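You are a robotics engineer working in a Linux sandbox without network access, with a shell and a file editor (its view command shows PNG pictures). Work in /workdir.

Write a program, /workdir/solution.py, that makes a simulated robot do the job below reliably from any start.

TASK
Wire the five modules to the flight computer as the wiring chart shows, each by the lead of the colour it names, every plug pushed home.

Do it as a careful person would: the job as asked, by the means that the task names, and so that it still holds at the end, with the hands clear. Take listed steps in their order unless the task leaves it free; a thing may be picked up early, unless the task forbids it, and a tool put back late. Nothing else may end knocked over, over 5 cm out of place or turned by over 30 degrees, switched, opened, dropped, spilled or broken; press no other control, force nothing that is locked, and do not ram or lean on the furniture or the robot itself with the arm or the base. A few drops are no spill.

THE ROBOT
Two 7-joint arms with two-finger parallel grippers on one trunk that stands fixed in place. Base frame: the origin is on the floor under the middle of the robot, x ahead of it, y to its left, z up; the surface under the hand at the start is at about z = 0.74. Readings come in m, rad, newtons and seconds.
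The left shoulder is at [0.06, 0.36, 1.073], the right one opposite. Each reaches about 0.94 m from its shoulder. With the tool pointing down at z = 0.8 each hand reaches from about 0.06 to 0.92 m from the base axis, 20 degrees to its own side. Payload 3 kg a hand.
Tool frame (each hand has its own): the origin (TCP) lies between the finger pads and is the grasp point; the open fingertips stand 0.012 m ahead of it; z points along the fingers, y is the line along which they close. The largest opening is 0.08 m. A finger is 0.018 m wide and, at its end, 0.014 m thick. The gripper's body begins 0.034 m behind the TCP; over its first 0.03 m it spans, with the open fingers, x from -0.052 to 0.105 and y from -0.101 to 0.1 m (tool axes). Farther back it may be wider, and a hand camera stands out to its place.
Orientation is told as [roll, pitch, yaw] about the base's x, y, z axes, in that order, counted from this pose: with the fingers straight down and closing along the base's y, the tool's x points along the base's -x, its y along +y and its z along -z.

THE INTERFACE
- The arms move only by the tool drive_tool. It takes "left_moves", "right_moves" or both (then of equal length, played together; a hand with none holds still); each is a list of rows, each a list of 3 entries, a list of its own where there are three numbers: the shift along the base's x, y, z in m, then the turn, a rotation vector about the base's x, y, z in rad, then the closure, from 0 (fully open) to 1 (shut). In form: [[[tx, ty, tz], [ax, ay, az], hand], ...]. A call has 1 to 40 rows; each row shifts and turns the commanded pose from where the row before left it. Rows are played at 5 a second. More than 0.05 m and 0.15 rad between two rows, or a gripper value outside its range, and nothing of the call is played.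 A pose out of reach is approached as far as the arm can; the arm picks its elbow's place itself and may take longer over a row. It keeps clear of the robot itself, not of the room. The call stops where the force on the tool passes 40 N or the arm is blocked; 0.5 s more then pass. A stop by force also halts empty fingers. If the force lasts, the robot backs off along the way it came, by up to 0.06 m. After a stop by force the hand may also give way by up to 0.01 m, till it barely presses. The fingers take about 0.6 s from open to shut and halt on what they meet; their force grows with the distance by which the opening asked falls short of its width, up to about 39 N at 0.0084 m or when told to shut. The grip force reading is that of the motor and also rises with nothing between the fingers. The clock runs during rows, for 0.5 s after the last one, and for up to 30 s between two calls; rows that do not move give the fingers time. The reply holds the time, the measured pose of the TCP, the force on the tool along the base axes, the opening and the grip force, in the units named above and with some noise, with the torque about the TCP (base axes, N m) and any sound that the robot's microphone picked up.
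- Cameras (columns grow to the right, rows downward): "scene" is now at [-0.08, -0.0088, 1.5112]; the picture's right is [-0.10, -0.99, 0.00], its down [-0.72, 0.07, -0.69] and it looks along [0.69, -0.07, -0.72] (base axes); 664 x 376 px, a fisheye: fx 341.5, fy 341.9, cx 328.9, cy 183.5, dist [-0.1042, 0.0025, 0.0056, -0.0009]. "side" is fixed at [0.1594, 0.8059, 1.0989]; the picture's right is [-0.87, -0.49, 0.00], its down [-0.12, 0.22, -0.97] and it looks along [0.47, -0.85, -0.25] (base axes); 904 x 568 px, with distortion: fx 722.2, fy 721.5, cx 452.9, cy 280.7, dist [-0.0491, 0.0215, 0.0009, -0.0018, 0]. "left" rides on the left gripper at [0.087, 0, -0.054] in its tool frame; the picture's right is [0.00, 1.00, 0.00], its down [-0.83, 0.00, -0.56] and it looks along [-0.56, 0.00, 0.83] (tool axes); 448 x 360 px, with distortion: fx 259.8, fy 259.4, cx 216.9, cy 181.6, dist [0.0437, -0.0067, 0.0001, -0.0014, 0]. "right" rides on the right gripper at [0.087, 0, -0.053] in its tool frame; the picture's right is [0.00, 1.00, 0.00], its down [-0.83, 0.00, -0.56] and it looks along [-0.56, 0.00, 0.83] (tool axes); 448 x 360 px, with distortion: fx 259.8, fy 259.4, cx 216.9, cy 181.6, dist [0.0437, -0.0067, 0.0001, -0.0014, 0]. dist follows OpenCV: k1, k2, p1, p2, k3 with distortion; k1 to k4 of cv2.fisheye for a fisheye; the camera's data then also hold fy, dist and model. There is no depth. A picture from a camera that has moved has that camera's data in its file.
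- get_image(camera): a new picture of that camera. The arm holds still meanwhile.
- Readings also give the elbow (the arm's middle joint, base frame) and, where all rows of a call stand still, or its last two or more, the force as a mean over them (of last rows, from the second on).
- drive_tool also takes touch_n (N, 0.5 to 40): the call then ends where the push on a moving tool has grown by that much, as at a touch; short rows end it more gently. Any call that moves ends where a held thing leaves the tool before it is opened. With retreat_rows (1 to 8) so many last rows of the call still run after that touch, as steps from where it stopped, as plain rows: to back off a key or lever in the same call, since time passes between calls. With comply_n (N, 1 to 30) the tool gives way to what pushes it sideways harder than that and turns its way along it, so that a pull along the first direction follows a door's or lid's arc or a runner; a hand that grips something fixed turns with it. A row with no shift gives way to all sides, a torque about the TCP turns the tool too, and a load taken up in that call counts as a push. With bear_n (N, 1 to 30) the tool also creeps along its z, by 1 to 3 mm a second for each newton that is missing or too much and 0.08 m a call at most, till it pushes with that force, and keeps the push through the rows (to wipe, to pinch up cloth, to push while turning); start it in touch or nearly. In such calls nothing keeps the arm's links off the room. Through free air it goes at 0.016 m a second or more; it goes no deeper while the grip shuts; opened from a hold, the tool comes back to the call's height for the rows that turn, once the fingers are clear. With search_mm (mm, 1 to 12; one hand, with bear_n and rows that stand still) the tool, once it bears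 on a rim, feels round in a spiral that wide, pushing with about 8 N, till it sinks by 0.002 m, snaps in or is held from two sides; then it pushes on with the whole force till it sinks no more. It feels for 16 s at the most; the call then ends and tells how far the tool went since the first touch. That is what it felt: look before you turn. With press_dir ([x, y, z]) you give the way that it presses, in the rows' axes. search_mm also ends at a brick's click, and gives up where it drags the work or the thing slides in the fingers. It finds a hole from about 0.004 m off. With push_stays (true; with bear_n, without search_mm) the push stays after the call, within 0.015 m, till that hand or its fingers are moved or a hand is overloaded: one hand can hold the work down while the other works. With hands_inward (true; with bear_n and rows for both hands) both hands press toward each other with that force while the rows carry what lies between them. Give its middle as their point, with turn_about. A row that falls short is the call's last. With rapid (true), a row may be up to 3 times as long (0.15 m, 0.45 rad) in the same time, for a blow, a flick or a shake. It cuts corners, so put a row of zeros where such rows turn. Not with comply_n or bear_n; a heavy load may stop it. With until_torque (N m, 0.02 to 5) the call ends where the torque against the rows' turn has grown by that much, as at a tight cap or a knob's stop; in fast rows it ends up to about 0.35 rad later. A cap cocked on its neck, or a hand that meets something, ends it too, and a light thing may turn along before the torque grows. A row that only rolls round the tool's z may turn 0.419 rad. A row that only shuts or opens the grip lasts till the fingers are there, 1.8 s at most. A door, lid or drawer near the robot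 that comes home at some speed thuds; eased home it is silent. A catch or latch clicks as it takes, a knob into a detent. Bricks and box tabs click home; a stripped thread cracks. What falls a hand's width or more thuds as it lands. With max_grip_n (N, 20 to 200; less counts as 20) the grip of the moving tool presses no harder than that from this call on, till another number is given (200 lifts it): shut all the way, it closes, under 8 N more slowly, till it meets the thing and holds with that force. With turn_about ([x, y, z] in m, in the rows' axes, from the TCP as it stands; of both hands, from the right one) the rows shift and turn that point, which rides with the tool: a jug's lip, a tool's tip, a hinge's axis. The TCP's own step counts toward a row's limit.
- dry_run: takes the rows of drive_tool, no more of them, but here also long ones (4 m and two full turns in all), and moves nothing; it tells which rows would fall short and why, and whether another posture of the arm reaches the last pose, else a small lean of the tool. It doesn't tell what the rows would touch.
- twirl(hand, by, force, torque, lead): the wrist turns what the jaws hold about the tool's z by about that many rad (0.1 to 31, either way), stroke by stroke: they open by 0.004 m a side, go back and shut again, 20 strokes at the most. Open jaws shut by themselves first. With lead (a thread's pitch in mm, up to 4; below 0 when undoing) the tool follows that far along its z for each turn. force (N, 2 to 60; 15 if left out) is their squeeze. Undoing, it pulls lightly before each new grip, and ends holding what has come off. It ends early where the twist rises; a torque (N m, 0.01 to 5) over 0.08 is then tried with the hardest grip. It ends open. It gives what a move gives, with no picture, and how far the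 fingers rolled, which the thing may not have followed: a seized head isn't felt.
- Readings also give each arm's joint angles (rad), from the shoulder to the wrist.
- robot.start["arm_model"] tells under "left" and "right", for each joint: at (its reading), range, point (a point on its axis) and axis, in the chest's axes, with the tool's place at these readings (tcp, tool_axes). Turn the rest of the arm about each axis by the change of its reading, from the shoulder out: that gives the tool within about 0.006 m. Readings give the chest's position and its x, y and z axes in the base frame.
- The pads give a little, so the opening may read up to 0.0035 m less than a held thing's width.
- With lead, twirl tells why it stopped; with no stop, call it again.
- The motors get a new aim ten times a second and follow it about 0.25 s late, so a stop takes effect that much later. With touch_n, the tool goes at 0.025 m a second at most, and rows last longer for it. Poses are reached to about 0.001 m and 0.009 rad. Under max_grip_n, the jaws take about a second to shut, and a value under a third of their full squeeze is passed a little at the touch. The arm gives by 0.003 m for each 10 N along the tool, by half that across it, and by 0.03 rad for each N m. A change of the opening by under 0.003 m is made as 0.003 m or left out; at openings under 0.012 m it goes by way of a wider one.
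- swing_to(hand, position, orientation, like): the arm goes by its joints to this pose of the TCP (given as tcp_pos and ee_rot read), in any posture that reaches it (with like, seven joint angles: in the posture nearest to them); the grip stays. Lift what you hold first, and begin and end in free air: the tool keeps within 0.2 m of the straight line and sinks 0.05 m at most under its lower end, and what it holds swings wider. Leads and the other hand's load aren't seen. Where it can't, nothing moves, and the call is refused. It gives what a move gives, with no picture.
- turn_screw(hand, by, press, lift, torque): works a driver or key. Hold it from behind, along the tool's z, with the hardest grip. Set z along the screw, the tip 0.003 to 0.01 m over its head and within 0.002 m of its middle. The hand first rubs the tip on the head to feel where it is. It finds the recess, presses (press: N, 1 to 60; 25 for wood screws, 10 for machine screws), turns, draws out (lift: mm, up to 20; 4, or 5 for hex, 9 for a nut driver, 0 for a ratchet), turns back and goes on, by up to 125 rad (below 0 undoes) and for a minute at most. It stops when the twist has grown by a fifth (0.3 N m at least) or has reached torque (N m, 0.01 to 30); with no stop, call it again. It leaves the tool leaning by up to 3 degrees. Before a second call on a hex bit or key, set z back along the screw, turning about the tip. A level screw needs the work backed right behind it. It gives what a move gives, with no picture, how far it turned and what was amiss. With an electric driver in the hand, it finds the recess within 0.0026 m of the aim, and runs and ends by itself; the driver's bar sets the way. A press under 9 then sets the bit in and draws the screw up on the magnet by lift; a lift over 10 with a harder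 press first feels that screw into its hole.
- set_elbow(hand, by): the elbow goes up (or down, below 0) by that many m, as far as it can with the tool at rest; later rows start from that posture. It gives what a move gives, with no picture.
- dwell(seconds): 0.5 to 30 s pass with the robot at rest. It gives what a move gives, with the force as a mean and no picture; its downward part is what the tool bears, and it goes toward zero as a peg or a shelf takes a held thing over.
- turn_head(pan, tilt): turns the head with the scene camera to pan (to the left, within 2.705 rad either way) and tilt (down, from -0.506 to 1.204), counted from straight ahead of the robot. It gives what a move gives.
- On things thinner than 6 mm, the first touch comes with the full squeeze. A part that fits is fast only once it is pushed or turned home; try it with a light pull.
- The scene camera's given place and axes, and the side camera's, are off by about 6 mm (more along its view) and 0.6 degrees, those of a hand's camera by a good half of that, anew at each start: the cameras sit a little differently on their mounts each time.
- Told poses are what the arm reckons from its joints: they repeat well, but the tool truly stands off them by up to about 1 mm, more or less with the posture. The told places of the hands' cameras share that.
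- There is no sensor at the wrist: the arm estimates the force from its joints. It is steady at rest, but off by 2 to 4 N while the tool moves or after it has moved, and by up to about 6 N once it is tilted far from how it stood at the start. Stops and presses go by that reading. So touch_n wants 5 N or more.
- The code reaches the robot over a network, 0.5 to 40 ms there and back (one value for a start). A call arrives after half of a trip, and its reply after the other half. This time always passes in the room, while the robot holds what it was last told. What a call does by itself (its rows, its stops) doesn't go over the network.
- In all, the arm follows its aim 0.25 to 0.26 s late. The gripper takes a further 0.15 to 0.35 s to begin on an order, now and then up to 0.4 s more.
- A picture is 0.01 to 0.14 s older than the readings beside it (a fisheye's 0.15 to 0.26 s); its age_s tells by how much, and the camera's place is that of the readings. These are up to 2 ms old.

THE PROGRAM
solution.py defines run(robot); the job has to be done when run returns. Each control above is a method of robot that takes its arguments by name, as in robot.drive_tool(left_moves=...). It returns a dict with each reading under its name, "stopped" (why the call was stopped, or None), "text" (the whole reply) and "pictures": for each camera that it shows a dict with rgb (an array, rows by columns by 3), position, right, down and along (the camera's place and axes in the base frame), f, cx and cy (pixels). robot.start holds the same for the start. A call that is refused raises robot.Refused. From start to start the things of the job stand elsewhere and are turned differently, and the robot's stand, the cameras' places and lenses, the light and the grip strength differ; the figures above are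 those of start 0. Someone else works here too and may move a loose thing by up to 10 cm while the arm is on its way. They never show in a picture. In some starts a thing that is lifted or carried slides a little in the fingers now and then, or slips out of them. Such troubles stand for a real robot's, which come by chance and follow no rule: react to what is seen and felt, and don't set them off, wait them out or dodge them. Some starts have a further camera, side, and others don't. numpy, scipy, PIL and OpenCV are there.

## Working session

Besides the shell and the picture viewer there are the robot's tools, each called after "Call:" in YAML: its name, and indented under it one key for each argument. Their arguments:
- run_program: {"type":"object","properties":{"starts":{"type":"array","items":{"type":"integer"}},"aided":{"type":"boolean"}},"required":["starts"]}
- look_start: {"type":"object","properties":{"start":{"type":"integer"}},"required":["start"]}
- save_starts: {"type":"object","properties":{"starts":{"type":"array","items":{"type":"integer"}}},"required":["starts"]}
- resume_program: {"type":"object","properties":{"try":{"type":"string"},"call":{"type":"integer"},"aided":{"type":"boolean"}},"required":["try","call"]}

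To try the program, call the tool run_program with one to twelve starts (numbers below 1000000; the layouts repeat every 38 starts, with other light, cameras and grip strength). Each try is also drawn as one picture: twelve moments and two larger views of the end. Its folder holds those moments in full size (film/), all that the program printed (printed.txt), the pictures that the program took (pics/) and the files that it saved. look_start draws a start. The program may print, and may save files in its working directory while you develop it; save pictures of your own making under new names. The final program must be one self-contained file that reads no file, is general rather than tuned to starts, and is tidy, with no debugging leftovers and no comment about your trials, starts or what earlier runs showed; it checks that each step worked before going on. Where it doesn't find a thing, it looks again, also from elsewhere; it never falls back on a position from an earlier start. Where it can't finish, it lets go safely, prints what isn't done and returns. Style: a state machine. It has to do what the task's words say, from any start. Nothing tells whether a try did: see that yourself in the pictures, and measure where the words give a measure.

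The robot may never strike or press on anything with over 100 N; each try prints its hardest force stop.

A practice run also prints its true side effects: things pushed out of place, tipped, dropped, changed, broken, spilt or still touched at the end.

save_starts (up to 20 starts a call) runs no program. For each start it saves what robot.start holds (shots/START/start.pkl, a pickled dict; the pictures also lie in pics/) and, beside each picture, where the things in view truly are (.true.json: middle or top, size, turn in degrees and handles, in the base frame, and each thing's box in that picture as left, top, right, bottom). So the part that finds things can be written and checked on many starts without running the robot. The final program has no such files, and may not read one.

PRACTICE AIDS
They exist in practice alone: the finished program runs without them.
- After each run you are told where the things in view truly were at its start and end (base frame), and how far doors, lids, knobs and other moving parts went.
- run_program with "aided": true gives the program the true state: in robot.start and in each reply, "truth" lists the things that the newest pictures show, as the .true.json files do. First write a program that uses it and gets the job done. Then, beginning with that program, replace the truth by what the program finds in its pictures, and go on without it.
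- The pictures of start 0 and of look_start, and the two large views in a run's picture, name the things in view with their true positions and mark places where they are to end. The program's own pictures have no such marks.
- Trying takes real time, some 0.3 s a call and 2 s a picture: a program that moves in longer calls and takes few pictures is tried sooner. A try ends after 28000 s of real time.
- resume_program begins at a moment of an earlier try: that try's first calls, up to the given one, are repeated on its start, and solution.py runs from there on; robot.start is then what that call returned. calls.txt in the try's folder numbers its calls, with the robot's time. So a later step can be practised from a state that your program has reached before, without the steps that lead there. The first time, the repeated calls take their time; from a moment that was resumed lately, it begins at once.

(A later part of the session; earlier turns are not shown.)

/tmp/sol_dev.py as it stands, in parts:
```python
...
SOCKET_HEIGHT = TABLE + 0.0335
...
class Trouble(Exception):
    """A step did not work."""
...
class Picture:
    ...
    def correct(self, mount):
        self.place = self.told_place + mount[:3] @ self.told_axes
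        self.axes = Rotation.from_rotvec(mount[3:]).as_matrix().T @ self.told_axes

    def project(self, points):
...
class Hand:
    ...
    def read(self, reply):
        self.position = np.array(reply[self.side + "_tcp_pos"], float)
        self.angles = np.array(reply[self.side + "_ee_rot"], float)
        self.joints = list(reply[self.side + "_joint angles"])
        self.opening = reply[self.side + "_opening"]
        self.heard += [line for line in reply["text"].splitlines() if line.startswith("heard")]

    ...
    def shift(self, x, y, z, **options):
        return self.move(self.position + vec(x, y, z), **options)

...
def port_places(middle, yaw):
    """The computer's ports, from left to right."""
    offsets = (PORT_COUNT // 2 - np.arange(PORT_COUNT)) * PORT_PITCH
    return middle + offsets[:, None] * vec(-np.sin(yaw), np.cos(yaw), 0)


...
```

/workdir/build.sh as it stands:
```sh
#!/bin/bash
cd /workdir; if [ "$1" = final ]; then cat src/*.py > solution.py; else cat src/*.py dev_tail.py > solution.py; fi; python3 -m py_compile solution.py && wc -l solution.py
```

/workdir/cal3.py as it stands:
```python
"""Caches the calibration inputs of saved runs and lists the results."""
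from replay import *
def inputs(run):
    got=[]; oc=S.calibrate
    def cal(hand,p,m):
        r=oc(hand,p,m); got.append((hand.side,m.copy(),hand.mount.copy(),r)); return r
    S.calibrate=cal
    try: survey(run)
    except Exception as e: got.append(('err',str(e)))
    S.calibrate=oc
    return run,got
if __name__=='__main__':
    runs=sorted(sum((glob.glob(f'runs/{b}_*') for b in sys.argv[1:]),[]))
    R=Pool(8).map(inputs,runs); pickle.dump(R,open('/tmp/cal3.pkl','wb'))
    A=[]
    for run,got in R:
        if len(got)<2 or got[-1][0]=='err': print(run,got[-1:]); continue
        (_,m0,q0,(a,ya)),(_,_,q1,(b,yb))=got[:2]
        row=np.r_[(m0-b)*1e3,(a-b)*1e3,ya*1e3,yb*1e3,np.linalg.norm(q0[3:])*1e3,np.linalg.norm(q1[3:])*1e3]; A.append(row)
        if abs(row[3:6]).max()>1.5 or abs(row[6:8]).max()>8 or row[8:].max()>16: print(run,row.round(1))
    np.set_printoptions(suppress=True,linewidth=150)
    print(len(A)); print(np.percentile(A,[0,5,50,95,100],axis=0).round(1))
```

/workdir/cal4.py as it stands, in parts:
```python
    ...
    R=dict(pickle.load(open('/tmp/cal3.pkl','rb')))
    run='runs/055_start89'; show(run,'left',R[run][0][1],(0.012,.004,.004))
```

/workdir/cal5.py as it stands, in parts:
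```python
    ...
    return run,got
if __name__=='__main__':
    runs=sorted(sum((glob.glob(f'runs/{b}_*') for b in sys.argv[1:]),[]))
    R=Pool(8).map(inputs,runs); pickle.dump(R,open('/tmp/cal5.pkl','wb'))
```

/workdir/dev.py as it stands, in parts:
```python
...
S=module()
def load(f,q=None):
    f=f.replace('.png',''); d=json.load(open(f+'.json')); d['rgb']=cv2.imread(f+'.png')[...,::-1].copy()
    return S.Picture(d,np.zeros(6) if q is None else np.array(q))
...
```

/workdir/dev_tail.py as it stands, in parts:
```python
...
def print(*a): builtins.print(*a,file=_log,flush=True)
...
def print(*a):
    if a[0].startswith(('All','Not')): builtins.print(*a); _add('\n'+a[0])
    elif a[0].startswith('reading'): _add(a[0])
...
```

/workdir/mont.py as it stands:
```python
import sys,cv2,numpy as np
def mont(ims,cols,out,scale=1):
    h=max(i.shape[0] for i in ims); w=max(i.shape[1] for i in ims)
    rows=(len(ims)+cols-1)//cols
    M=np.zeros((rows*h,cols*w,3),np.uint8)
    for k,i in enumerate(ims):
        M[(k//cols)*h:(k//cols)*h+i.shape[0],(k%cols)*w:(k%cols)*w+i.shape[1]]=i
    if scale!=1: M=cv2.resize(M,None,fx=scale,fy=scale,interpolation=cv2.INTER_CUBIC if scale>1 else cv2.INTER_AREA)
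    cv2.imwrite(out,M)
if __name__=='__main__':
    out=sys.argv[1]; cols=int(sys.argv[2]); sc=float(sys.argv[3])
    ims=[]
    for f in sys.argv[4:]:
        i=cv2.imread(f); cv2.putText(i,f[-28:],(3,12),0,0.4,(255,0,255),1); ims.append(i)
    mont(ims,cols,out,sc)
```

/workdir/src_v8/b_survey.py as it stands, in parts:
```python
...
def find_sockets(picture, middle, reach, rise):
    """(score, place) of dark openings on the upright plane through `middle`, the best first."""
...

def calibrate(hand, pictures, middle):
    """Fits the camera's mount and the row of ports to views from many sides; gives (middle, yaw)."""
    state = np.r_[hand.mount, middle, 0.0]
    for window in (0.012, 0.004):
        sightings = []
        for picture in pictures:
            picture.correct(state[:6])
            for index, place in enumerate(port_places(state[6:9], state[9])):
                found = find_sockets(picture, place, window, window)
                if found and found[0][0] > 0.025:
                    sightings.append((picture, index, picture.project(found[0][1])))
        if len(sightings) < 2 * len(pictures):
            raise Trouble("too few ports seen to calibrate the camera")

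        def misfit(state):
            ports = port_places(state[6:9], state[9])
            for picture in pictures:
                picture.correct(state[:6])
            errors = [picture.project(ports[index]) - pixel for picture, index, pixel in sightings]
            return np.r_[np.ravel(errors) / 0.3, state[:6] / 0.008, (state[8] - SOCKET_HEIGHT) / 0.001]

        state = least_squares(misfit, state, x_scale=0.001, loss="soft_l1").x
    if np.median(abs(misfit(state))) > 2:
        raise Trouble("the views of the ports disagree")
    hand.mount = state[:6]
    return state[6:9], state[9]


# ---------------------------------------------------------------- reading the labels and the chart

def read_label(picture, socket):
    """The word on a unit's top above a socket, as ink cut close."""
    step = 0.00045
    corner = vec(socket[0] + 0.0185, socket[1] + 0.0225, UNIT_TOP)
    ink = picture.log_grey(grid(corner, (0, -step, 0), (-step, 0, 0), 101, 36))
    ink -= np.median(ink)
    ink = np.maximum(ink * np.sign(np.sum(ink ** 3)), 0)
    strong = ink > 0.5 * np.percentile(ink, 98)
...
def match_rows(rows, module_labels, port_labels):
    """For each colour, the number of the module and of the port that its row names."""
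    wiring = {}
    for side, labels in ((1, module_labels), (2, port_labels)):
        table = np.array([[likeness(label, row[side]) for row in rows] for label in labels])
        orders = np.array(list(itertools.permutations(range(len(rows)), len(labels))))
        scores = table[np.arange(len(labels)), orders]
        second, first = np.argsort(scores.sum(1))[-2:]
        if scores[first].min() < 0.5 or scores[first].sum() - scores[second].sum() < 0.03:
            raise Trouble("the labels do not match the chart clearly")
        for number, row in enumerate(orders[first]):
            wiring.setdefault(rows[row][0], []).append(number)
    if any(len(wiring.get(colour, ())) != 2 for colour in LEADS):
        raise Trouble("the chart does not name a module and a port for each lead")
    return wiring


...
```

```bash
cd /workdir && python3 - <<'EOF'
import json,glob
for s in (2,13,5):
  names={}
  for f in glob.glob(f'/workdir/shots/{s}/pics/*.true.json'):
    t=json.load(open(f)); 
    print(type(t), list(t.keys()) if isinstance(t,dict) else len(t))
    t=t if isinstance(t,list) else t.get('things',t)
    for x in t: names[x['name']]=x
  for n,x in names.items():
    if 'lead' not in n and 'plug' not in n: print({k:x[k] for k in x if k!='box'})
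EOF
```

```text
<class 'dict'> ['time_s', 'things']
<class 'dict'> ['time_s', 'things']
<class 'dict'> ['time_s', 'things']
<class 'dict'> ['time_s', 'things']
{'name': 'wiring chart', 'centre': [0.851, 0.04, 0.885], 'size': [0.42, 0.136, 0.29], 'yaw': -90.0, 'tilt': 0, 'foot_top_z': [0.74, 1.03]}
<class 'dict'> ['time_s', 'things']
<class 'dict'> ['time_s', 'things']
<class 'dict'> ['time_s', 'things']
<class 'dict'> ['time_s', 'things']
{'name': 'wiring chart', 'centre': [0.799, -0.067, 0.885], 'size': [0.42, 0.136, 0.29], 'yaw': -89.0, 'tilt': 0, 'foot_top_z': [0.74, 1.03]}
<class 'dict'> ['time_s', 'things']
<class 'dict'> ['time_s', 'things']
<class 'dict'> ['time_s', 'things']
<class 'dict'> ['time_s', 'things']
{'name': 'wiring chart', 'centre': [0.851, -0.01, 0.885], 'size': [0.42, 0.136, 0.29], 'yaw': -90.0, 'tilt': 0, 'foot_top_z': [0.74, 1.03]}
```

```bash
cd /workdir && cat > cal6.py <<'EOF'
from dev import *
from scipy.optimize import least_squares
from multiprocessing import Pool
np.set_printoptions(suppress=True,linewidth=170,precision=2)
R=pickle.load(open('/tmp/cal5.pkl','rb'))
def fit(g,sv=None,sy=None,sm=(0.008,0.008),robust_prior=True,sr=None,sp=.3):
    P=g['pics']; n=len(P); N=np.array([s[0] for s in g['sg']]); I=np.array([s[1] for s in g['sg']]); X=np.array([s[2] for s in g['sg']])
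    k=0 if sv is None else 3
    def mis(st):
        ports=S.port_places(st[6:9],st[9]); e=[]
        for i,p in enumerate(P):
            p.correct(st[:6]); m=N==i
            e.append((p.project(ports[I[m]]+(st[10+3*i:13+3*i] if k else 0))-X[m]).ravel())
        e=np.concatenate(e)/sp
        pri=np.r_[st[:3]/sm[0],st[3:6]/sm[1],(st[8]-S.SOCKET_HEIGHT)/.001,st[9]/(sy or 1e3),st[10:]/(sv or 1)]
        if robust_prior: return np.r_[e,pri]
        return np.r_[e*np.sqrt(2/(np.sqrt(1+e*e)+1)),pri]
    st=least_squares(mis,np.r_[np.zeros(6),g['m0'],0,np.zeros(k*n)],x_scale=.001,loss='soft_l1' if robust_prior else 'linear').x
    mods=[]
    for p,pix,pl in g['mods']:
        p.correct(st[:6]); r=least_squares(lambda yz:p.project(np.r_[st[6],yz])-pix,pl[1:],x_scale=.001); mods.append(r.x)
    return st,np.array(mods),np.median(abs(mis(st)[:2*len(X)]))
V={'now':{}, 'yaw':dict(sy=.001), 'view.4':dict(sv=.0004,sm=(.004,.006),robust_prior=False),
   'view.4+yaw':dict(sv=.0004,sy=.003,sm=(.004,.006),robust_prior=False),'view.4+yaw,rob':dict(sv=.0004,sy=.003,sm=(.004,.006)),
   'view.4+yaw0':dict(sv=.0004,sy=.0001,sm=(.004,.006),robust_prior=False),
   'view.7+yaw':dict(sv=.0007,sy=.003,sm=(.004,.005),robust_prior=False),'view.25+yaw':dict(sv=.00025,sy=.003,sm=(.004,.005),robust_prior=False)}
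def one(a):
    (run,got),kw=a; out=[]
    f={s:fit(got[s],**kw) for s in ('left','right')}
    ym=(f['left'][0][7]+f['right'][0][7])/2
    for s in f:
        st,mods,med=f[s]; faces=np.array([.635,.685,.735,.785]); ex=st[6]-faces[abs(faces-st[6]).argmin()]
        off=np.array([.3,.19,-.19,-.29,-.39]); d=mods[:,0]-st[7]; ey=d-off[abs(d[:,None]-off).argmin(1)]
        out.append(np.r_[ex,st[7]-ym,st[8]-.7737,st[9],np.linalg.norm(st[3:6]),ey[abs(ey).argmax()],(mods[:,1]-.7737)[abs(mods[:,1]-.7737).argmax()],med/1e3]*1e3)
    return out
if __name__=='__main__':
  with Pool(8) as pool:
    i89=[r for r,_ in R].index('runs/055_start89')
    print('                 x   y  z  yaw  rot  mod_y mod_z med')
    for name,kw in V.items():
        A=np.array(pool.map(one,[(r,kw) for r in R])); B=A.reshape(-1,8)
        print(f'{name:15} rms',np.sqrt((B**2).mean(0)),'max',abs(B).max(0),'\n      89L',A[i89,0])
EOF
time OMP_NUM_THREADS=1 python3 cal6.py
```

```text
                 x   y  z  yaw  rot  mod_y mod_z med
now             rms [0.69 0.4  0.43 4.49 7.52 0.24 0.49 0.35] max [ 2.23  1.17  2.01 41.35 35.7   0.65  1.85  1.33] 
      89L [ -1.49  -1.17   2.01 -41.35  35.7   -0.65   1.85   1.33]
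yaw             rms [0.69 0.37 0.43 0.75 6.78 0.24 0.49 0.36] max [ 2.24  0.96  1.97  4.54 15.87  0.82  1.67  1.23] 
      89L [-1.5   0.09  1.97 -4.54 13.02 -0.82  1.67  1.23]
view.4          rms [0.68 0.38 0.28 2.92 5.48 0.24 0.37 0.15] max [ 2.24  1.01  0.89 22.23 14.11  1.16  1.18  0.4 ] 
      89L [ -1.56  -0.68   0.89 -22.23  14.11  -1.16   0.66   0.4 ]
view.4+yaw      rms [0.68 0.36 0.28 1.03 5.74 0.24 0.36 0.15] max [ 2.23  0.94  0.9   7.52 11.74  1.23  1.18  0.34] 
      89L [-1.55 -0.31  0.9  -7.52  7.13 -1.23  0.63  0.34]
view.4+yaw,rob  rms [0.68 0.36 0.28 0.93 5.91 0.24 0.36 0.15] max [ 2.2   0.94  0.83  5.49 12.02  1.09  1.18  0.25] 
      89L [-1.53  0.25  0.83 -5.49  7.88 -1.09  0.48  0.25]
view.4+yaw0     rms [0.68 0.35 0.28 0.   6.06 0.25 0.36 0.15] max [ 2.23  0.89  0.91  0.01 14.41  1.28  1.18  0.38] 
      89L [-1.55 -0.13  0.91 -0.01  9.11 -1.28  0.62  0.38]
view.7+yaw      rms [0.7  0.36 0.21 0.99 5.34 0.25 0.33 0.15] max [ 2.36  0.94  0.59  4.36 11.31  1.26  1.02  0.23] 
      89L [-1.54 -0.08  0.42 -4.36  8.04 -1.26  0.17  0.23]
view.25+yaw     rms [0.68 0.36 0.34 1.34 5.57 0.24 0.42 0.17] max [ 2.2   0.96  1.36  9.03 10.83  1.19  1.27  0.51] 
      89L [-1.51 -0.23  1.36 -9.03  6.92 -1.19  1.04  0.51]
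real	0m59.900s
user	1m57.393s
sys	0m0.198s
```

```bash
cd /workdir && cat > /tmp/ed.py <<'EOF'
import re,sys
sys.path.insert(0,'/workdir')
f='/workdir/src/b_survey.py'; s=open(f).read()
a=s.index('def calibrate('); b=s.index('# ---------------------------------------------------------------- reading the labels')
s=s[:a]+'''def calibrate(hand, pictures, middle):
    """Fits the camera's mount and the row of ports to views from many sides; gives (middle, yaw).

    The arm stands a little off its told pose, differently in each view: each has its own shift.
    """
    shifts = np.zeros(3 * len(pictures))
    usual = np.r_[np.zeros(6), middle[:2], SOCKET_HEIGHT, 0.0, shifts]
    spread = np.r_[[0.004] * 3, [0.006] * 3, 1.0, 1.0, 0.001, 0.002, shifts + 0.0005]
    state = np.r_[hand.mount, middle, 0.0, shifts]

    def ports_in_views(state):
        for picture in pictures:
            picture.correct(state[:6])
        return port_places(state[6:9], state[9]) + state[10:].reshape(-1, 1, 3)

    def errors(state, sightings):
        pixels = [picture.project(ports) for picture, ports in zip(pictures, ports_in_views(state))]
        return np.ravel([pixels[view][port] - pixel for view, port, pixel in sightings])

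    for window in (0.012, 0.004):
        sightings = []
        for view, (picture, ports) in enumerate(zip(pictures, ports_in_views(state))):
            for port, place in enumerate(ports):
                found = find_sockets(picture, place, window, window)
                if found and found[0][0] > 0.025:
                    sightings.append((view, port, picture.project(found[0][1])))
        if len(sightings) < 2 * len(pictures):
            raise Trouble("too few ports seen to calibrate the camera")
        state = least_squares(lambda trial: np.r_[errors(trial, sightings) / 0.3, (trial - usual) / spread],
                              state, x_scale=0.001, loss="soft_l1").x
    if np.median(abs(errors(state, sightings))) > 0.5 or np.median(abs(state[10:])) > 0.0015:
        raise Trouble("the views of the ports disagree")
    hand.mount = state[:6]
    return state[6:9], state[9]


'''+s[b:]
old='scores[first].min() < 0.5 or scores[first].sum() - scores[second].sum() < 0.03'
assert old in s
s=s.replace(old,'scores[first].min() < 0.6 or scores[first].sum() - scores[second].sum() < 0.05')
open(f,'w').write(s)
EOF
python3 /tmp/ed.py && export OMP_NUM_THREADS=1 && python3 cal3.py 025 026 042 043 047 049 054 055 && python3 replay.py 043 047 049 054 055
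```

```text
runs/025_start13 [-3.  -2.1 -0.7 -1.5 -0.1 -0.  -0.3  0.4  5.7  5. ]
runs/026_start28 [ 0.4  1.   0.8 -0.4  1.6  0.1 -0.2  0.7  7.7  9.2]
runs/026_start5 [-4.5 -1.9  1.8  0.3 -1.6  0.2 -0.5  0.1  3.   3.9]
runs/042_start5 [-4.6 -2.1  1.7  0.2 -1.8  0.1 -0.6  0.2  3.2  3.2]
runs/043_start5 [-4.9 -1.8  1.8  0.  -1.6  0.1 -0.5  0.3  3.2  2.7]
82
[[-10.   -5.6  -7.6  -1.5  -1.8  -0.8  -1.9  -1.1   1.3   0.8]
 [ -6.3  -4.7  -4.   -1.2  -1.2  -0.5  -0.6  -0.4   1.8   2. ]
 [ -1.3  -0.8  -0.1  -0.    0.    0.1  -0.1   0.    5.6   5.8]
 [  6.4   2.9   4.3   1.    1.    0.5   0.5   0.6   8.7   9.3]
 [  8.1   5.4   6.5   1.4   1.6   0.8   1.8   1.   13.8  12.1]]
56 112 wrong 0 
 [[0.73  0.379 0.77  0.097]
 [0.766 0.4   0.83  0.117]
 [0.82  0.462 0.85  0.142]
 [0.84  0.48  0.87  0.156]]
```

```bash
cd /workdir && ./build.sh final && cp -r src src_v9 && cp solution.py solution_v9.py && awk 'length>112' solution.py | wc -l && python3 -m pyflakes solution.py 2>&1 | head
```

```text
1453 solution.py
0
python3.13: No module named pyflakes
```

Call:
run_program:
  starts: [96,97,98,99,100,101,103,105,106,107,108,109]

```text
start 96: the program ran to its end; ended at 1822 s after 935 calls; force stops 0; side effects: none; picture: runs/056_start96/film.png
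truly, at the start (base frame, m): white lead middle [0.548, 0.258, 0.743]; white plug middle [0.536, 0.496, 0.746], turned 7.0 degrees; white plug middle [0.593, 0.026, 0.746], turned -167.0 degrees; green lead middle [0.438, 0.183, 0.743]; green plug middle [0.473, 0.42, 0.746], turned -8.0 degrees; green plug middle [0.404, -0.054, 0.746], turned 178.0 degrees; yellow lead middle [0.541, 0.026, 0.743]; yellow plug middle [0.489, 0.254, 0.746], turned 0.0 degrees; yellow plug middle [0.586, -0.199, 0.746], turned 168.0 degrees; blue lead middle [0.564, 0.035, 0.745]; blue plug middle [0.623, 0.268, 0.747], turned -9.0 degrees; blue plug middle [0.514, -0.2, 0.747], turned 176.0 degrees; red lead middle [0.426, -0.071, 0.744]; red plug middle [0.406, 0.166, 0.746], turned 0.0 degrees; red plug middle [0.436, -0.311, 0.746], turned -176.0 degrees; wiring chart middle [0.803, 0.021, 0.885], turned -89.0 degrees
truly, at the end (base frame, m): white lead middle [0.516, 0.236, 0.753]; white plug middle [0.62, 0.385, 0.774], turned -90.0 degrees; white plug middle [0.62, 0.129, 0.774], turned -90.0 degrees; green lead middle [0.507, 0.155, 0.755]; green plug middle [0.62, 0.275, 0.774], turned -90.0 degrees; green plug middle [0.62, 0.041, 0.774], turned -90.0 degrees; yellow lead middle [0.513, 0.031, 0.759]; yellow plug middle [0.62, 0.173, 0.774], turned -90.0 degrees; yellow plug middle [0.62, -0.105, 0.775], turned -90.0 degrees; blue lead middle [0.516, -0.064, 0.754]; blue plug middle [0.622, 0.085, 0.774], turned -89.0 degrees; blue plug middle [0.622, -0.205, 0.774], turned -90.0 degrees; red lead middle [0.518, -0.152, 0.754]; red plug middle [0.62, -0.003, 0.774], turned -90.0 degrees; red plug middle [0.621, -0.305, 0.774], turned -90.0 degrees
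put_down: the plug was held back or slipped out
All five modules are wired.

start 97: the program ran to its end; ended at 1185 s after 618 calls; force stops 0; side effects: none; picture: runs/056_start97/film.png
truly, at the start (base frame, m): white lead middle [0.581, 0.106, 0.743]; white plug middle [0.572, 0.346, 0.746], turned 4.0 degrees; white plug middle [0.561, -0.132, 0.747], turned 170.0 degrees; green lead middle [0.415, 0.167, 0.743]; green plug middle [0.433, 0.407, 0.746], turned -4.0 degrees; green plug middle [0.396, -0.073, 0.746], turned 175.0 degrees; yellow lead middle [0.557, 0.022, 0.744]; yellow plug middle [0.608, 0.255, 0.746], turned -4.0 degrees; yellow plug middle [0.506, -0.212, 0.746], turned 170.0 degrees; blue lead middle [0.57, -0.081, 0.744]; blue plug middle [0.489, 0.141, 0.747], turned 34.0 degrees; blue plug middle [0.586, -0.321, 0.747], turned 179.0 degrees; red lead middle [0.436, -0.045, 0.743]; red plug middle [0.46, 0.194, 0.746], turned -6.0 degrees; red plug middle [0.411, -0.285, 0.746], turned 174.0 degrees; wiring chart middle [0.801, 0.022, 0.885], turned -90.0 degrees
truly, at the end (base frame, m): white lead middle [0.523, 0.274, 0.752]; white plug middle [0.621, 0.385, 0.774], turned -90.0 degrees; white plug middle [0.62, 0.129, 0.775], turned -90.0 degrees; green lead middle [0.506, 0.157, 0.755]; green plug middle [0.62, 0.275, 0.774], turned -90.0 degrees; green plug middle [0.62, 0.041, 0.774], turned -90.0 degrees; yellow lead middle [0.515, 0.028, 0.754]; yellow plug middle [0.62, 0.173, 0.774], turned -90.0 degrees; yellow plug middle [0.62, -0.105, 0.774], turned -90.0 degrees; blue lead middle [0.516, -0.062, 0.755]; blue plug middle [0.622, 0.085, 0.774], turned -90.0 degrees; blue plug middle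 [0.623, -0.205, 0.774], turned -90.0 degrees; red lead middle [0.519, -0.15, 0.756]; red plug middle [0.621, -0.003, 0.774], turned -90.0 degrees; red plug middle [0.621, -0.305, 0.774], turned -90.0 degrees
push_home: the white plug did not go home
All five modules are wired.

start 98: the program ran to its end; ended at 1158 s after 587 calls; force stops 1, the hardest at 40 N; side effects: none; picture: runs/056_start98/film.png
truly, at the start (base frame, m): white lead middle [0.69, 0.193, 0.743]; white plug middle [0.658, 0.429, 0.746], turned 0.0 degrees; white plug middle [0.686, -0.04, 0.746], turned 159.0 degrees; green lead middle [0.532, 0.156, 0.743]; green plug middle [0.553, 0.395, 0.746], turned -5.0 degrees; green plug middle [0.51, -0.084, 0.746], turned 175.0 degrees; yellow lead middle [0.594, -0.092, 0.743]; yellow plug middle [0.588, 0.148, 0.746], turned 1.0 degrees; yellow plug middle [0.6, -0.333, 0.746], turned -179.0 degrees; blue lead middle [0.649, 0.038, 0.743]; blue plug middle [0.695, 0.277, 0.747], turned -11.0 degrees; blue plug middle [0.617, -0.202, 0.747], turned 174.0 degrees; red lead middle [0.651, -0.138, 0.743]; red plug middle [0.68, 0.1, 0.746], turned -10.0 degrees; red plug middle [0.649, -0.379, 0.746], turned -178.0 degrees
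truly, at the end (base frame, m): white lead middle [0.609, 0.258, 0.755]; white plug middle [0.72, 0.385, 0.774], turned -90.0 degrees; white plug middle [0.72, 0.129, 0.774], turned -90.0 degrees; green lead middle [0.606, 0.157, 0.754]; green plug middle [0.72, 0.275, 0.774], turned -90.0 degrees; green plug middle [0.72, 0.041, 0.773], turned -90.0 degrees; yellow lead middle [0.617, 0.018, 0.757]; yellow plug middle [0.72, 0.173, 0.774], turned -90.0 degrees; yellow plug middle [0.72, -0.105, 0.774], turned -90.0 degrees; blue lead middle [0.618, -0.048, 0.755]; blue plug middle [0.722, 0.085, 0.774], turned -90.0 degrees; blue plug middle [0.723, -0.205, 0.774], turned -90.0 degrees; red lead middle [0.619, -0.152, 0.754]; red plug middle [0.721, -0.003, 0.774], turned -90.0 degrees; red plug middle [0.721, -0.305, 0.774], turned -90.0 degrees
All five modules are wired.

start 99: the program ran to its end; ended at 1178 s after 589 calls; force stops 0; side effects: none; picture: runs/056_start99/film.png
truly, at the start (base frame, m): white lead middle [0.522, 0.101, 0.743]; white plug middle [0.538, 0.341, 0.746], turned -4.0 degrees; white plug middle [0.505, -0.139, 0.746], turned 176.0 degrees; green lead middle [0.401, 0.045, 0.743]; green plug middle [0.424, 0.284, 0.746], turned -5.0 degrees; green plug middle [0.379, -0.195, 0.746], turned 175.0 degrees; yellow lead middle [0.59, 0.065, 0.743]; yellow plug middle [0.577, 0.305, 0.746], turned 3.0 degrees; yellow plug middle [0.602, -0.175, 0.746], turned -177.0 degrees; blue lead middle [0.556, -0.041, 0.743]; blue plug middle [0.549, 0.201, 0.747], turned 2.0 degrees; blue plug middle [0.563, -0.284, 0.747], turned -178.0 degrees; red lead middle [0.461, 0.014, 0.743]; red plug middle [0.492,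 0.252, 0.746], turned -7.0 degrees; red plug middle [0.431, -0.225, 0.746], turned 173.0 degrees; wiring chart middle [0.801, -0.025, 0.885], turned -92.0 degrees
truly, at the end (base frame, m): white lead middle [0.509, 0.209, 0.756]; white plug middle [0.62, 0.335, 0.775], turned -91.0 degrees; white plug middle [0.62, 0.079, 0.774], turned -91.0 degrees; green lead middle [0.506, 0.107, 0.754]; green plug middle [0.62, 0.225, 0.774], turned -90.0 degrees; green plug middle [0.62, -0.009, 0.774], turned -90.0 degrees; yellow lead middle [0.513, -0.017, 0.756]; yellow plug middle [0.62, 0.123, 0.774], turned -90.0 degrees; yellow plug middle [0.62, -0.155, 0.774], turned -90.0 degrees; blue lead middle [0.516, -0.113, 0.754]; blue plug middle [0.622, 0.035, 0.774], turned -90.0 degrees; blue plug middle [0.622, -0.255, 0.774], turned -90.0 degrees; red lead middle [0.519, -0.2, 0.756]; red plug middle [0.621, -0.053, 0.773], turned -90.0 degrees; red plug middle [0.621, -0.355, 0.774], turned -90.0 degrees
push_home: the red plug did not go home
push_home: the blue plug did not go home
All five modules are wired.

start 100: the program ran to its end; ended at 1407 s after 705 calls; force stops 1, the hardest at 40 N; side effects: none; picture: runs/056_start100/film.png
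truly, at the start (base frame, m): white lead middle [0.639, 0.065, 0.744]; white plug middle [0.587, 0.299, 0.746], turned 16.0 degrees; white plug middle [0.697, -0.167, 0.746], turned -168.0 degrees; green lead middle [0.507, 0.124, 0.743]; green plug middle [0.513, 0.364, 0.746], turned -1.0 degrees; green plug middle [0.501, -0.117, 0.746], turned 179.0 degrees; yellow lead middle [0.666, 0.063, 0.743]; yellow plug middle [0.696, 0.301, 0.746], turned -11.0 degrees; yellow plug middle [0.623, -0.173, 0.746], turned 167.0 degrees; blue lead middle [0.616, -0.082, 0.744]; blue plug middle [0.648, 0.155, 0.748], turned -11.0 degrees; blue plug middle [0.6, -0.323, 0.747], turned 172.0 degrees; red lead middle [0.539, 0.043, 0.743]; red plug middle [0.542, 0.284, 0.746], turned -1.0 degrees; red plug middle [0.536, -0.197, 0.746], turned 179.0 degrees; wiring chart middle [0.905, 0.035, 0.885], turned -91.0 degrees
truly, at the end (base frame, m): white lead middle [0.609, 0.26, 0.755]; white plug middle [0.72, 0.385, 0.774], turned -90.0 degrees; white plug middle [0.72, 0.129, 0.774], turned -91.0 degrees; green lead middle [0.605, 0.157, 0.756]; green plug middle [0.721, 0.275, 0.774], turned -90.0 degrees; green plug middle [0.72, 0.041, 0.774], turned -90.0 degrees; yellow lead middle [0.616, 0.027, 0.755]; yellow plug middle [0.721, 0.173, 0.774], turned -90.0 degrees; yellow plug middle [0.721, -0.105, 0.774], turned -90.0 degrees; blue lead middle [0.615, -0.062, 0.758]; blue plug middle [0.722, 0.085, 0.774], turned 90.0 degrees; blue plug middle [0.723, -0.205, 0.774], turned 90.0 degrees; red lead middle [0.618, -0.15, 0.758]; red plug middle [0.721, -0.003, 0.774], turned -90.0 degrees; red plug middle [0.721, -0.305, 0.774], turned -90.0 degrees
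push_home: the blue plug did not go home
All five modules are wired.

start 101: the program ran to its end; ended at 1298 s after 667 calls; force stops 2, the hardest at 40 N; side effects: none; picture: runs/056_start101/film.png
truly, at the start (base frame, m): white lead middle [0.565, 0.208, 0.743]; white plug middle [0.553, 0.449, 0.746], turned 3.0 degrees; white plug middle [0.577, -0.032, 0.746], turned -177.0 degrees; green lead middle [0.412, 0.139, 0.743]; green plug middle [0.415, 0.379, 0.746], turned -1.0 degrees; green plug middle [0.408, -0.102, 0.746], turned 179.0 degrees; yellow lead middle [0.492, -0.045, 0.744]; yellow plug middle [0.475, 0.194, 0.746], turned 4.0 degrees; yellow plug middle [0.512, -0.285, 0.746], turned -175.0 degrees; blue lead middle [0.596, 0.045, 0.743]; blue plug middle [0.589, 0.287, 0.747], turned 2.0 degrees; blue plug middle [0.602, -0.198, 0.747], turned -178.0 degrees; red lead middle [0.502, -0.146, 0.743]; red plug middle [0.538, 0.091, 0.746], turned -8.0 degrees; red plug middle [0.462, -0.383, 0.746], turned 174.0 degrees; wiring chart middle [0.805, 0.018, 0.885], turned -89.0 degrees
truly, at the end (base frame, m): white lead middle [0.509, 0.257, 0.755]; white plug middle [0.62, 0.385, 0.775], turned -90.0 degrees; white plug middle [0.62, 0.129, 0.774], turned -90.0 degrees; green lead middle [0.506, 0.156, 0.754]; green plug middle [0.62, 0.275, 0.774], turned -90.0 degrees; green plug middle [0.62, 0.041, 0.774], turned -90.0 degrees; yellow lead middle [0.517, 0.016, 0.758]; yellow plug middle [0.62, 0.173, 0.774], turned -89.0 degrees; yellow plug middle [0.62, -0.105, 0.775], turned -90.0 degrees; blue lead middle [0.517, -0.049, 0.755]; blue plug middle [0.622, 0.085, 0.774], turned -90.0 degrees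; blue plug middle [0.623, -0.205, 0.774], turned -90.0 degrees; red lead middle [0.518, -0.153, 0.754]; red plug middle [0.621, -0.003, 0.774], turned -90.0 degrees; red plug middle [0.621, -0.305, 0.774], turned -90.0 degrees
All five modules are wired.

start 103: the program ran to its end; ended at 1151 s after 587 calls; force stops 1, the hardest at 40 N; side effects: none; picture: runs/056_start103/film.png
truly, at the start (base frame, m): white lead middle [0.535, 0.163, 0.743]; white plug middle [0.546, 0.404, 0.746], turned -3.0 degrees; white plug middle [0.524, -0.077, 0.746], turned 177.0 degrees; green lead middle [0.445, 0.062, 0.743]; green plug middle [0.479, 0.3, 0.746], turned -8.0 degrees; green plug middle [0.41, -0.176, 0.746], turned 172.0 degrees; yellow lead middle [0.567, -0.016, 0.744]; yellow plug middle [0.555, 0.224, 0.746], turned 3.0 degrees; yellow plug middle [0.575, -0.256, 0.746], turned -179.0 degrees; blue lead middle [0.558, -0.154, 0.743]; blue plug middle [0.589, 0.08, 0.747], turned 7.0 degrees; blue plug middle [0.53, -0.393, 0.747], turned 178.0 degrees; red lead middle [0.454, -0.008, 0.743]; red plug middle [0.492, 0.229, 0.746], turned -9.0 degrees; red plug middle [0.416, -0.246, 0.746], turned 171.0 degrees; wiring chart middle [0.804, 0.008, 0.885], turned -91.0 degrees
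truly, at the end (base frame, m): white lead middle [0.509, 0.207, 0.754]; white plug middle [0.62, 0.335, 0.774], turned -90.0 degrees; white plug middle [0.62, 0.08, 0.774], turned -91.0 degrees; green lead middle [0.506, 0.107, 0.754]; green plug middle [0.62, 0.225, 0.774], turned -90.0 degrees; green plug middle [0.62, -0.009, 0.773], turned -90.0 degrees; yellow lead middle [0.525, -0.044, 0.758]; yellow plug middle [0.62, 0.123, 0.774], turned -89.0 degrees; yellow plug middle [0.62, -0.155, 0.774], turned -90.0 degrees; blue lead middle [0.516, -0.1, 0.755]; blue plug middle [0.622, 0.035, 0.774], turned -90.0 degrees; blue plug middle [0.623, -0.254, 0.774], turned -90.0 degrees; red lead middle [0.525, -0.203, 0.758]; red plug middle [0.621, -0.053, 0.774], turned -90.0 degrees; red plug middle [0.621, -0.355, 0.774], turned -90.0 degrees
put_down: the plug was held back or slipped out
All five modules are wired.

start 105: the program ran to its end; ended at 1303 s after 635 calls; force stops 1, the hardest at 43 N; side effects: none; picture: runs/056_start105/film.png
truly, at the start (base frame, m): white lead middle [0.624, 0.09, 0.743]; white plug middle [0.601, 0.33, 0.746], turned 5.0 degrees; white plug middle [0.647, -0.149, 0.746], turned -174.0 degrees; green lead middle [0.473, 0.007, 0.743]; green plug middle [0.487, 0.247, 0.746], turned -3.0 degrees; green plug middle [0.458, -0.233, 0.746], turned 177.0 degrees; yellow lead middle [0.609, -0.052, 0.744]; yellow plug middle [0.635, 0.187, 0.746], turned -9.0 degrees; yellow plug middle [0.572, -0.29, 0.748], turned 168.0 degrees; blue lead middle [0.585, -0.072, 0.744]; blue plug middle [0.537, 0.166, 0.747], turned 11.0 degrees; blue plug middle [0.636, -0.308, 0.747], turned -168.0 degrees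; red lead middle [0.548, -0.161, 0.743]; red plug middle [0.503, 0.075, 0.746], turned 11.0 degrees; red plug middle [0.592, -0.397, 0.746], turned -171.0 degrees; wiring chart middle [0.856, -0.098, 0.885], turned -89.0 degrees
truly, at the end (base frame, m): white lead middle [0.56, 0.159, 0.753]; white plug middle [0.671, 0.285, 0.774], turned -90.0 degrees; white plug middle [0.67, 0.029, 0.774], turned -90.0 degrees; green lead middle [0.556, 0.057, 0.757]; green plug middle [0.67, 0.175, 0.774], turned -90.0 degrees; green plug middle [0.67, -0.059, 0.774], turned -90.0 degrees; yellow lead middle [0.567, -0.065, 0.756]; yellow plug middle [0.67, 0.072, 0.774], turned -89.0 degrees; yellow plug middle [0.67, -0.205, 0.775], turned -90.0 degrees; blue lead middle [0.566, -0.166, 0.755]; blue plug middle [0.672, -0.015, 0.774], turned -90.0 degrees; blue plug middle [0.672, -0.305, 0.774], turned -90.0 degrees; red lead middle [0.568, -0.253, 0.756]; red plug middle [0.671, -0.103, 0.774], turned -90.0 degrees; red plug middle [0.671, -0.405, 0.774], turned -90.0 degrees
push_home: the yellow plug did not go home
push_home: the green plug did not go home
All five modules are wired.

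start 106: the program ran to its end; ended at 1129 s after 570 calls; force stops 0; side effects: none; picture: runs/056_start106/film.png
truly, at the start (base frame, m): white lead middle [0.727, 0.094, 0.743]; white plug middle [0.7, 0.333, 0.746], turned 6.0 degrees; white plug middle [0.753, -0.145, 0.746], turned -174.0 degrees; green lead middle [0.558, 0.151, 0.743]; green plug middle [0.579, 0.39, 0.746], turned -5.0 degrees; green plug middle [0.538, -0.089, 0.746], turned 175.0 degrees; yellow lead middle [0.63, -0.1, 0.743]; yellow plug middle [0.629, 0.141, 0.746], turned -5.0 degrees; yellow plug middle [0.636, -0.34, 0.746], turned -179.0 degrees; blue lead middle [0.654, 0.011, 0.743]; blue plug middle [0.63, 0.253, 0.747], turned 5.0 degrees; blue plug middle [0.671, -0.231, 0.747], turned -175.0 degrees; red lead middle [0.561, -0.128, 0.743]; red plug middle [0.592, 0.111, 0.746], turned -7.0 degrees; red plug middle [0.529, -0.367, 0.746], turned 172.0 degrees; wiring chart middle [0.957, -0.004, 0.885], turned -89.0 degrees
truly, at the end (base frame, m): white lead middle [0.66, 0.205, 0.754]; white plug middle [0.77, 0.335, 0.774], turned -90.0 degrees; white plug middle [0.77, 0.079, 0.774], turned -90.0 degrees; green lead middle [0.656, 0.106, 0.754]; green plug middle [0.77, 0.225, 0.774], turned -90.0 degrees; green plug middle [0.77, -0.009, 0.774], turned -90.0 degrees; yellow lead middle [0.664, -0.019, 0.755]; yellow plug middle [0.77, 0.123, 0.774], turned -90.0 degrees; yellow plug middle [0.77, -0.155, 0.774], turned -90.0 degrees; blue lead middle [0.672, -0.096, 0.757]; blue plug middle [0.772, 0.035, 0.774], turned -90.0 degrees; blue plug middle [0.772, -0.255, 0.774], turned -90.0 degrees; red lead middle [0.669, -0.2, 0.755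]; red plug middle [0.771, -0.053, 0.774], turned -90.0 degrees; red plug middle [0.771, -0.355, 0.774], turned -90.0 degrees
put_down: the plug was held back or slipped out
All five modules are wired.

start 107: the program ran to its end; ended at 988 s after 520 calls; force stops 0; side effects: none; picture: runs/056_start107/film.png
truly, at the start (base frame, m): white lead middle [0.548, 0.092, 0.743]; white plug middle [0.515, 0.328, 0.746], turned 9.0 degrees; white plug middle [0.513, -0.137, 0.747], turned 153.0 degrees; green lead middle [0.407, 0.071, 0.743]; green plug middle [0.401, 0.311, 0.746], turned 1.0 degrees; green plug middle [0.412, -0.169, 0.746], turned -179.0 degrees; yellow lead middle [0.585, 0.018, 0.743]; yellow plug middle [0.59, 0.259, 0.746], turned -1.0 degrees; yellow plug middle [0.581, -0.222, 0.746], turned 179.0 degrees; blue lead middle [0.524, -0.051, 0.743]; blue plug middle [0.473, 0.184, 0.747], turned 8.0 degrees; blue plug middle [0.559, -0.288, 0.747], turned -179.0 degrees; red lead middle [0.461, -0.019, 0.743]; red plug middle [0.43, 0.219, 0.746], turned 7.0 degrees; red plug middle [0.492, -0.258, 0.746], turned -173.0 degrees; wiring chart middle [0.803, 0.02, 0.885], turned -89.0 degrees
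truly, at the end (base frame, m): white lead middle [0.51, 0.257, 0.754]; white plug middle [0.62, 0.385, 0.774], turned -90.0 degrees; white plug middle [0.62, 0.129, 0.774], turned -90.0 degrees; green lead middle [0.506, 0.156, 0.754]; green plug middle [0.62, 0.275, 0.774], turned -90.0 degrees; green plug middle [0.62, 0.041, 0.774], turned -90.0 degrees; yellow lead middle [0.512, 0.035, 0.756]; yellow plug middle [0.62, 0.173, 0.773], turned -89.0 degrees; yellow plug middle [0.62, -0.105, 0.774], turned -90.0 degrees; blue lead middle [0.516, -0.063, 0.754]; blue plug middle [0.622, 0.085, 0.774], turned -90.0 degrees; blue plug middle [0.623, -0.205, 0.774], turned -90.0 degrees; red lead middle [0.519, -0.15, 0.756]; red plug middle [0.621, -0.003, 0.774], turned -90.0 degrees; red plug middle [0.621, -0.305, 0.774], turned -90.0 degrees
All five modules are wired.

start 108: the program ran to its end; ended at 1017 s after 529 calls; force stops 0; side effects: none; picture: runs/056_start108/film.png
truly, at the start (base frame, m): white lead middle [0.692, 0.256, 0.743]; white plug middle [0.704, 0.496, 0.746], turned -3.0 degrees; white plug middle [0.68, 0.016, 0.746], turned 177.0 degrees; green lead middle [0.562, 0.229, 0.743]; green plug middle [0.581, 0.469, 0.746], turned -5.0 degrees; green plug middle [0.542, -0.011, 0.746], turned 175.0 degrees; yellow lead middle [0.736, 0.109, 0.743]; yellow plug middle [0.74, 0.35, 0.746], turned -1.0 degrees; yellow plug middle [0.732, -0.131, 0.746], turned 179.0 degrees; blue lead middle [0.754, -0.055, 0.743]; blue plug middle [0.758, 0.187, 0.747], turned -1.0 degrees; blue plug middle [0.75, -0.297, 0.747], turned 179.0 degrees; red lead middle [0.635, 0.038, 0.743]; red plug middle [0.59, 0.275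, 0.746], turned 11.0 degrees; red plug middle [0.681, -0.198, 0.746], turned -169.0 degrees
truly, at the end (base frame, m): white lead middle [0.659, 0.307, 0.754]; white plug middle [0.77, 0.435, 0.774], turned -90.0 degrees; white plug middle [0.77, 0.179, 0.774], turned -90.0 degrees; green lead middle [0.656, 0.207, 0.754]; green plug middle [0.77, 0.091, 0.774], turned -90.0 degrees; yellow lead middle [0.665, 0.072, 0.757]; yellow plug middle [0.77, 0.223, 0.774], turned -89.0 degrees; yellow plug middle [0.77, -0.055, 0.774], turned -90.0 degrees; blue lead middle [0.67, -0.003, 0.754]; blue plug middle [0.772, 0.135, 0.774], turned -90.0 degrees; blue plug middle [0.773, -0.155, 0.774], turned -90.0 degrees; red lead middle [0.669, -0.099, 0.756]; red plug middle [0.771, 0.047, 0.774], turned -90.0 degrees; red plug middle [0.771, -0.255, 0.774], turned -90.0 degrees
All five modules are wired.

start 109: the program ran to its end; ended at 1048 s after 550 calls; force stops 0; side effects: none; picture: runs/056_start109/film.png
truly, at the start (base frame, m): white lead middle [0.558, 0.231, 0.743]; white plug middle [0.537, 0.471, 0.746], turned 5.0 degrees; white plug middle [0.58, -0.008, 0.746], turned -175.0 degrees; green lead middle [0.422, 0.187, 0.743]; green plug middle [0.428, 0.427, 0.746], turned -1.0 degrees; green plug middle [0.416, -0.054, 0.746], turned 179.0 degrees; yellow lead middle [0.496, 0.027, 0.743]; yellow plug middle [0.473, 0.266, 0.746], turned 5.0 degrees; yellow plug middle [0.53, -0.211, 0.746], turned -171.0 degrees; blue lead middle [0.54, -0.08, 0.743]; blue plug middle [0.583, 0.158, 0.747], turned -11.0 degrees; blue plug middle [0.506, -0.32, 0.747], turned 172.0 degrees; red lead middle [0.442, -0.083, 0.743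]; red plug middle [0.456, 0.158, 0.746], turned -3.0 degrees; red plug middle [0.427, -0.323, 0.746], turned 177.0 degrees; wiring chart middle [0.803, 0.049, 0.885], turned -91.0 degrees
truly, at the end (base frame, m): white lead middle [0.509, 0.257, 0.755]; white plug middle [0.62, 0.385, 0.774], turned -90.0 degrees; white plug middle [0.62, 0.129, 0.774], turned -90.0 degrees; green lead middle [0.506, 0.157, 0.755]; green plug middle [0.62, 0.275, 0.775], turned -90.0 degrees; green plug middle [0.62, 0.041, 0.774], turned -90.0 degrees; yellow lead middle [0.515, 0.029, 0.756]; yellow plug middle [0.62, 0.173, 0.775], turned -89.0 degrees; yellow plug middle [0.62, -0.105, 0.774], turned -90.0 degrees; blue lead middle [0.518, -0.071, 0.754]; blue plug middle [0.622, 0.085, 0.774], turned -90.0 degrees; blue plug middle [0.623, -0.205, 0.774], turned -90.0 degrees; red lead middle [0.519, -0.15, 0.756]; red plug middle [0.621, -0.003, 0.774], turned -90.0 degrees; red plug middle [0.621, -0.305, 0.774], turned -90.0 degrees
All five modules are wired.
```

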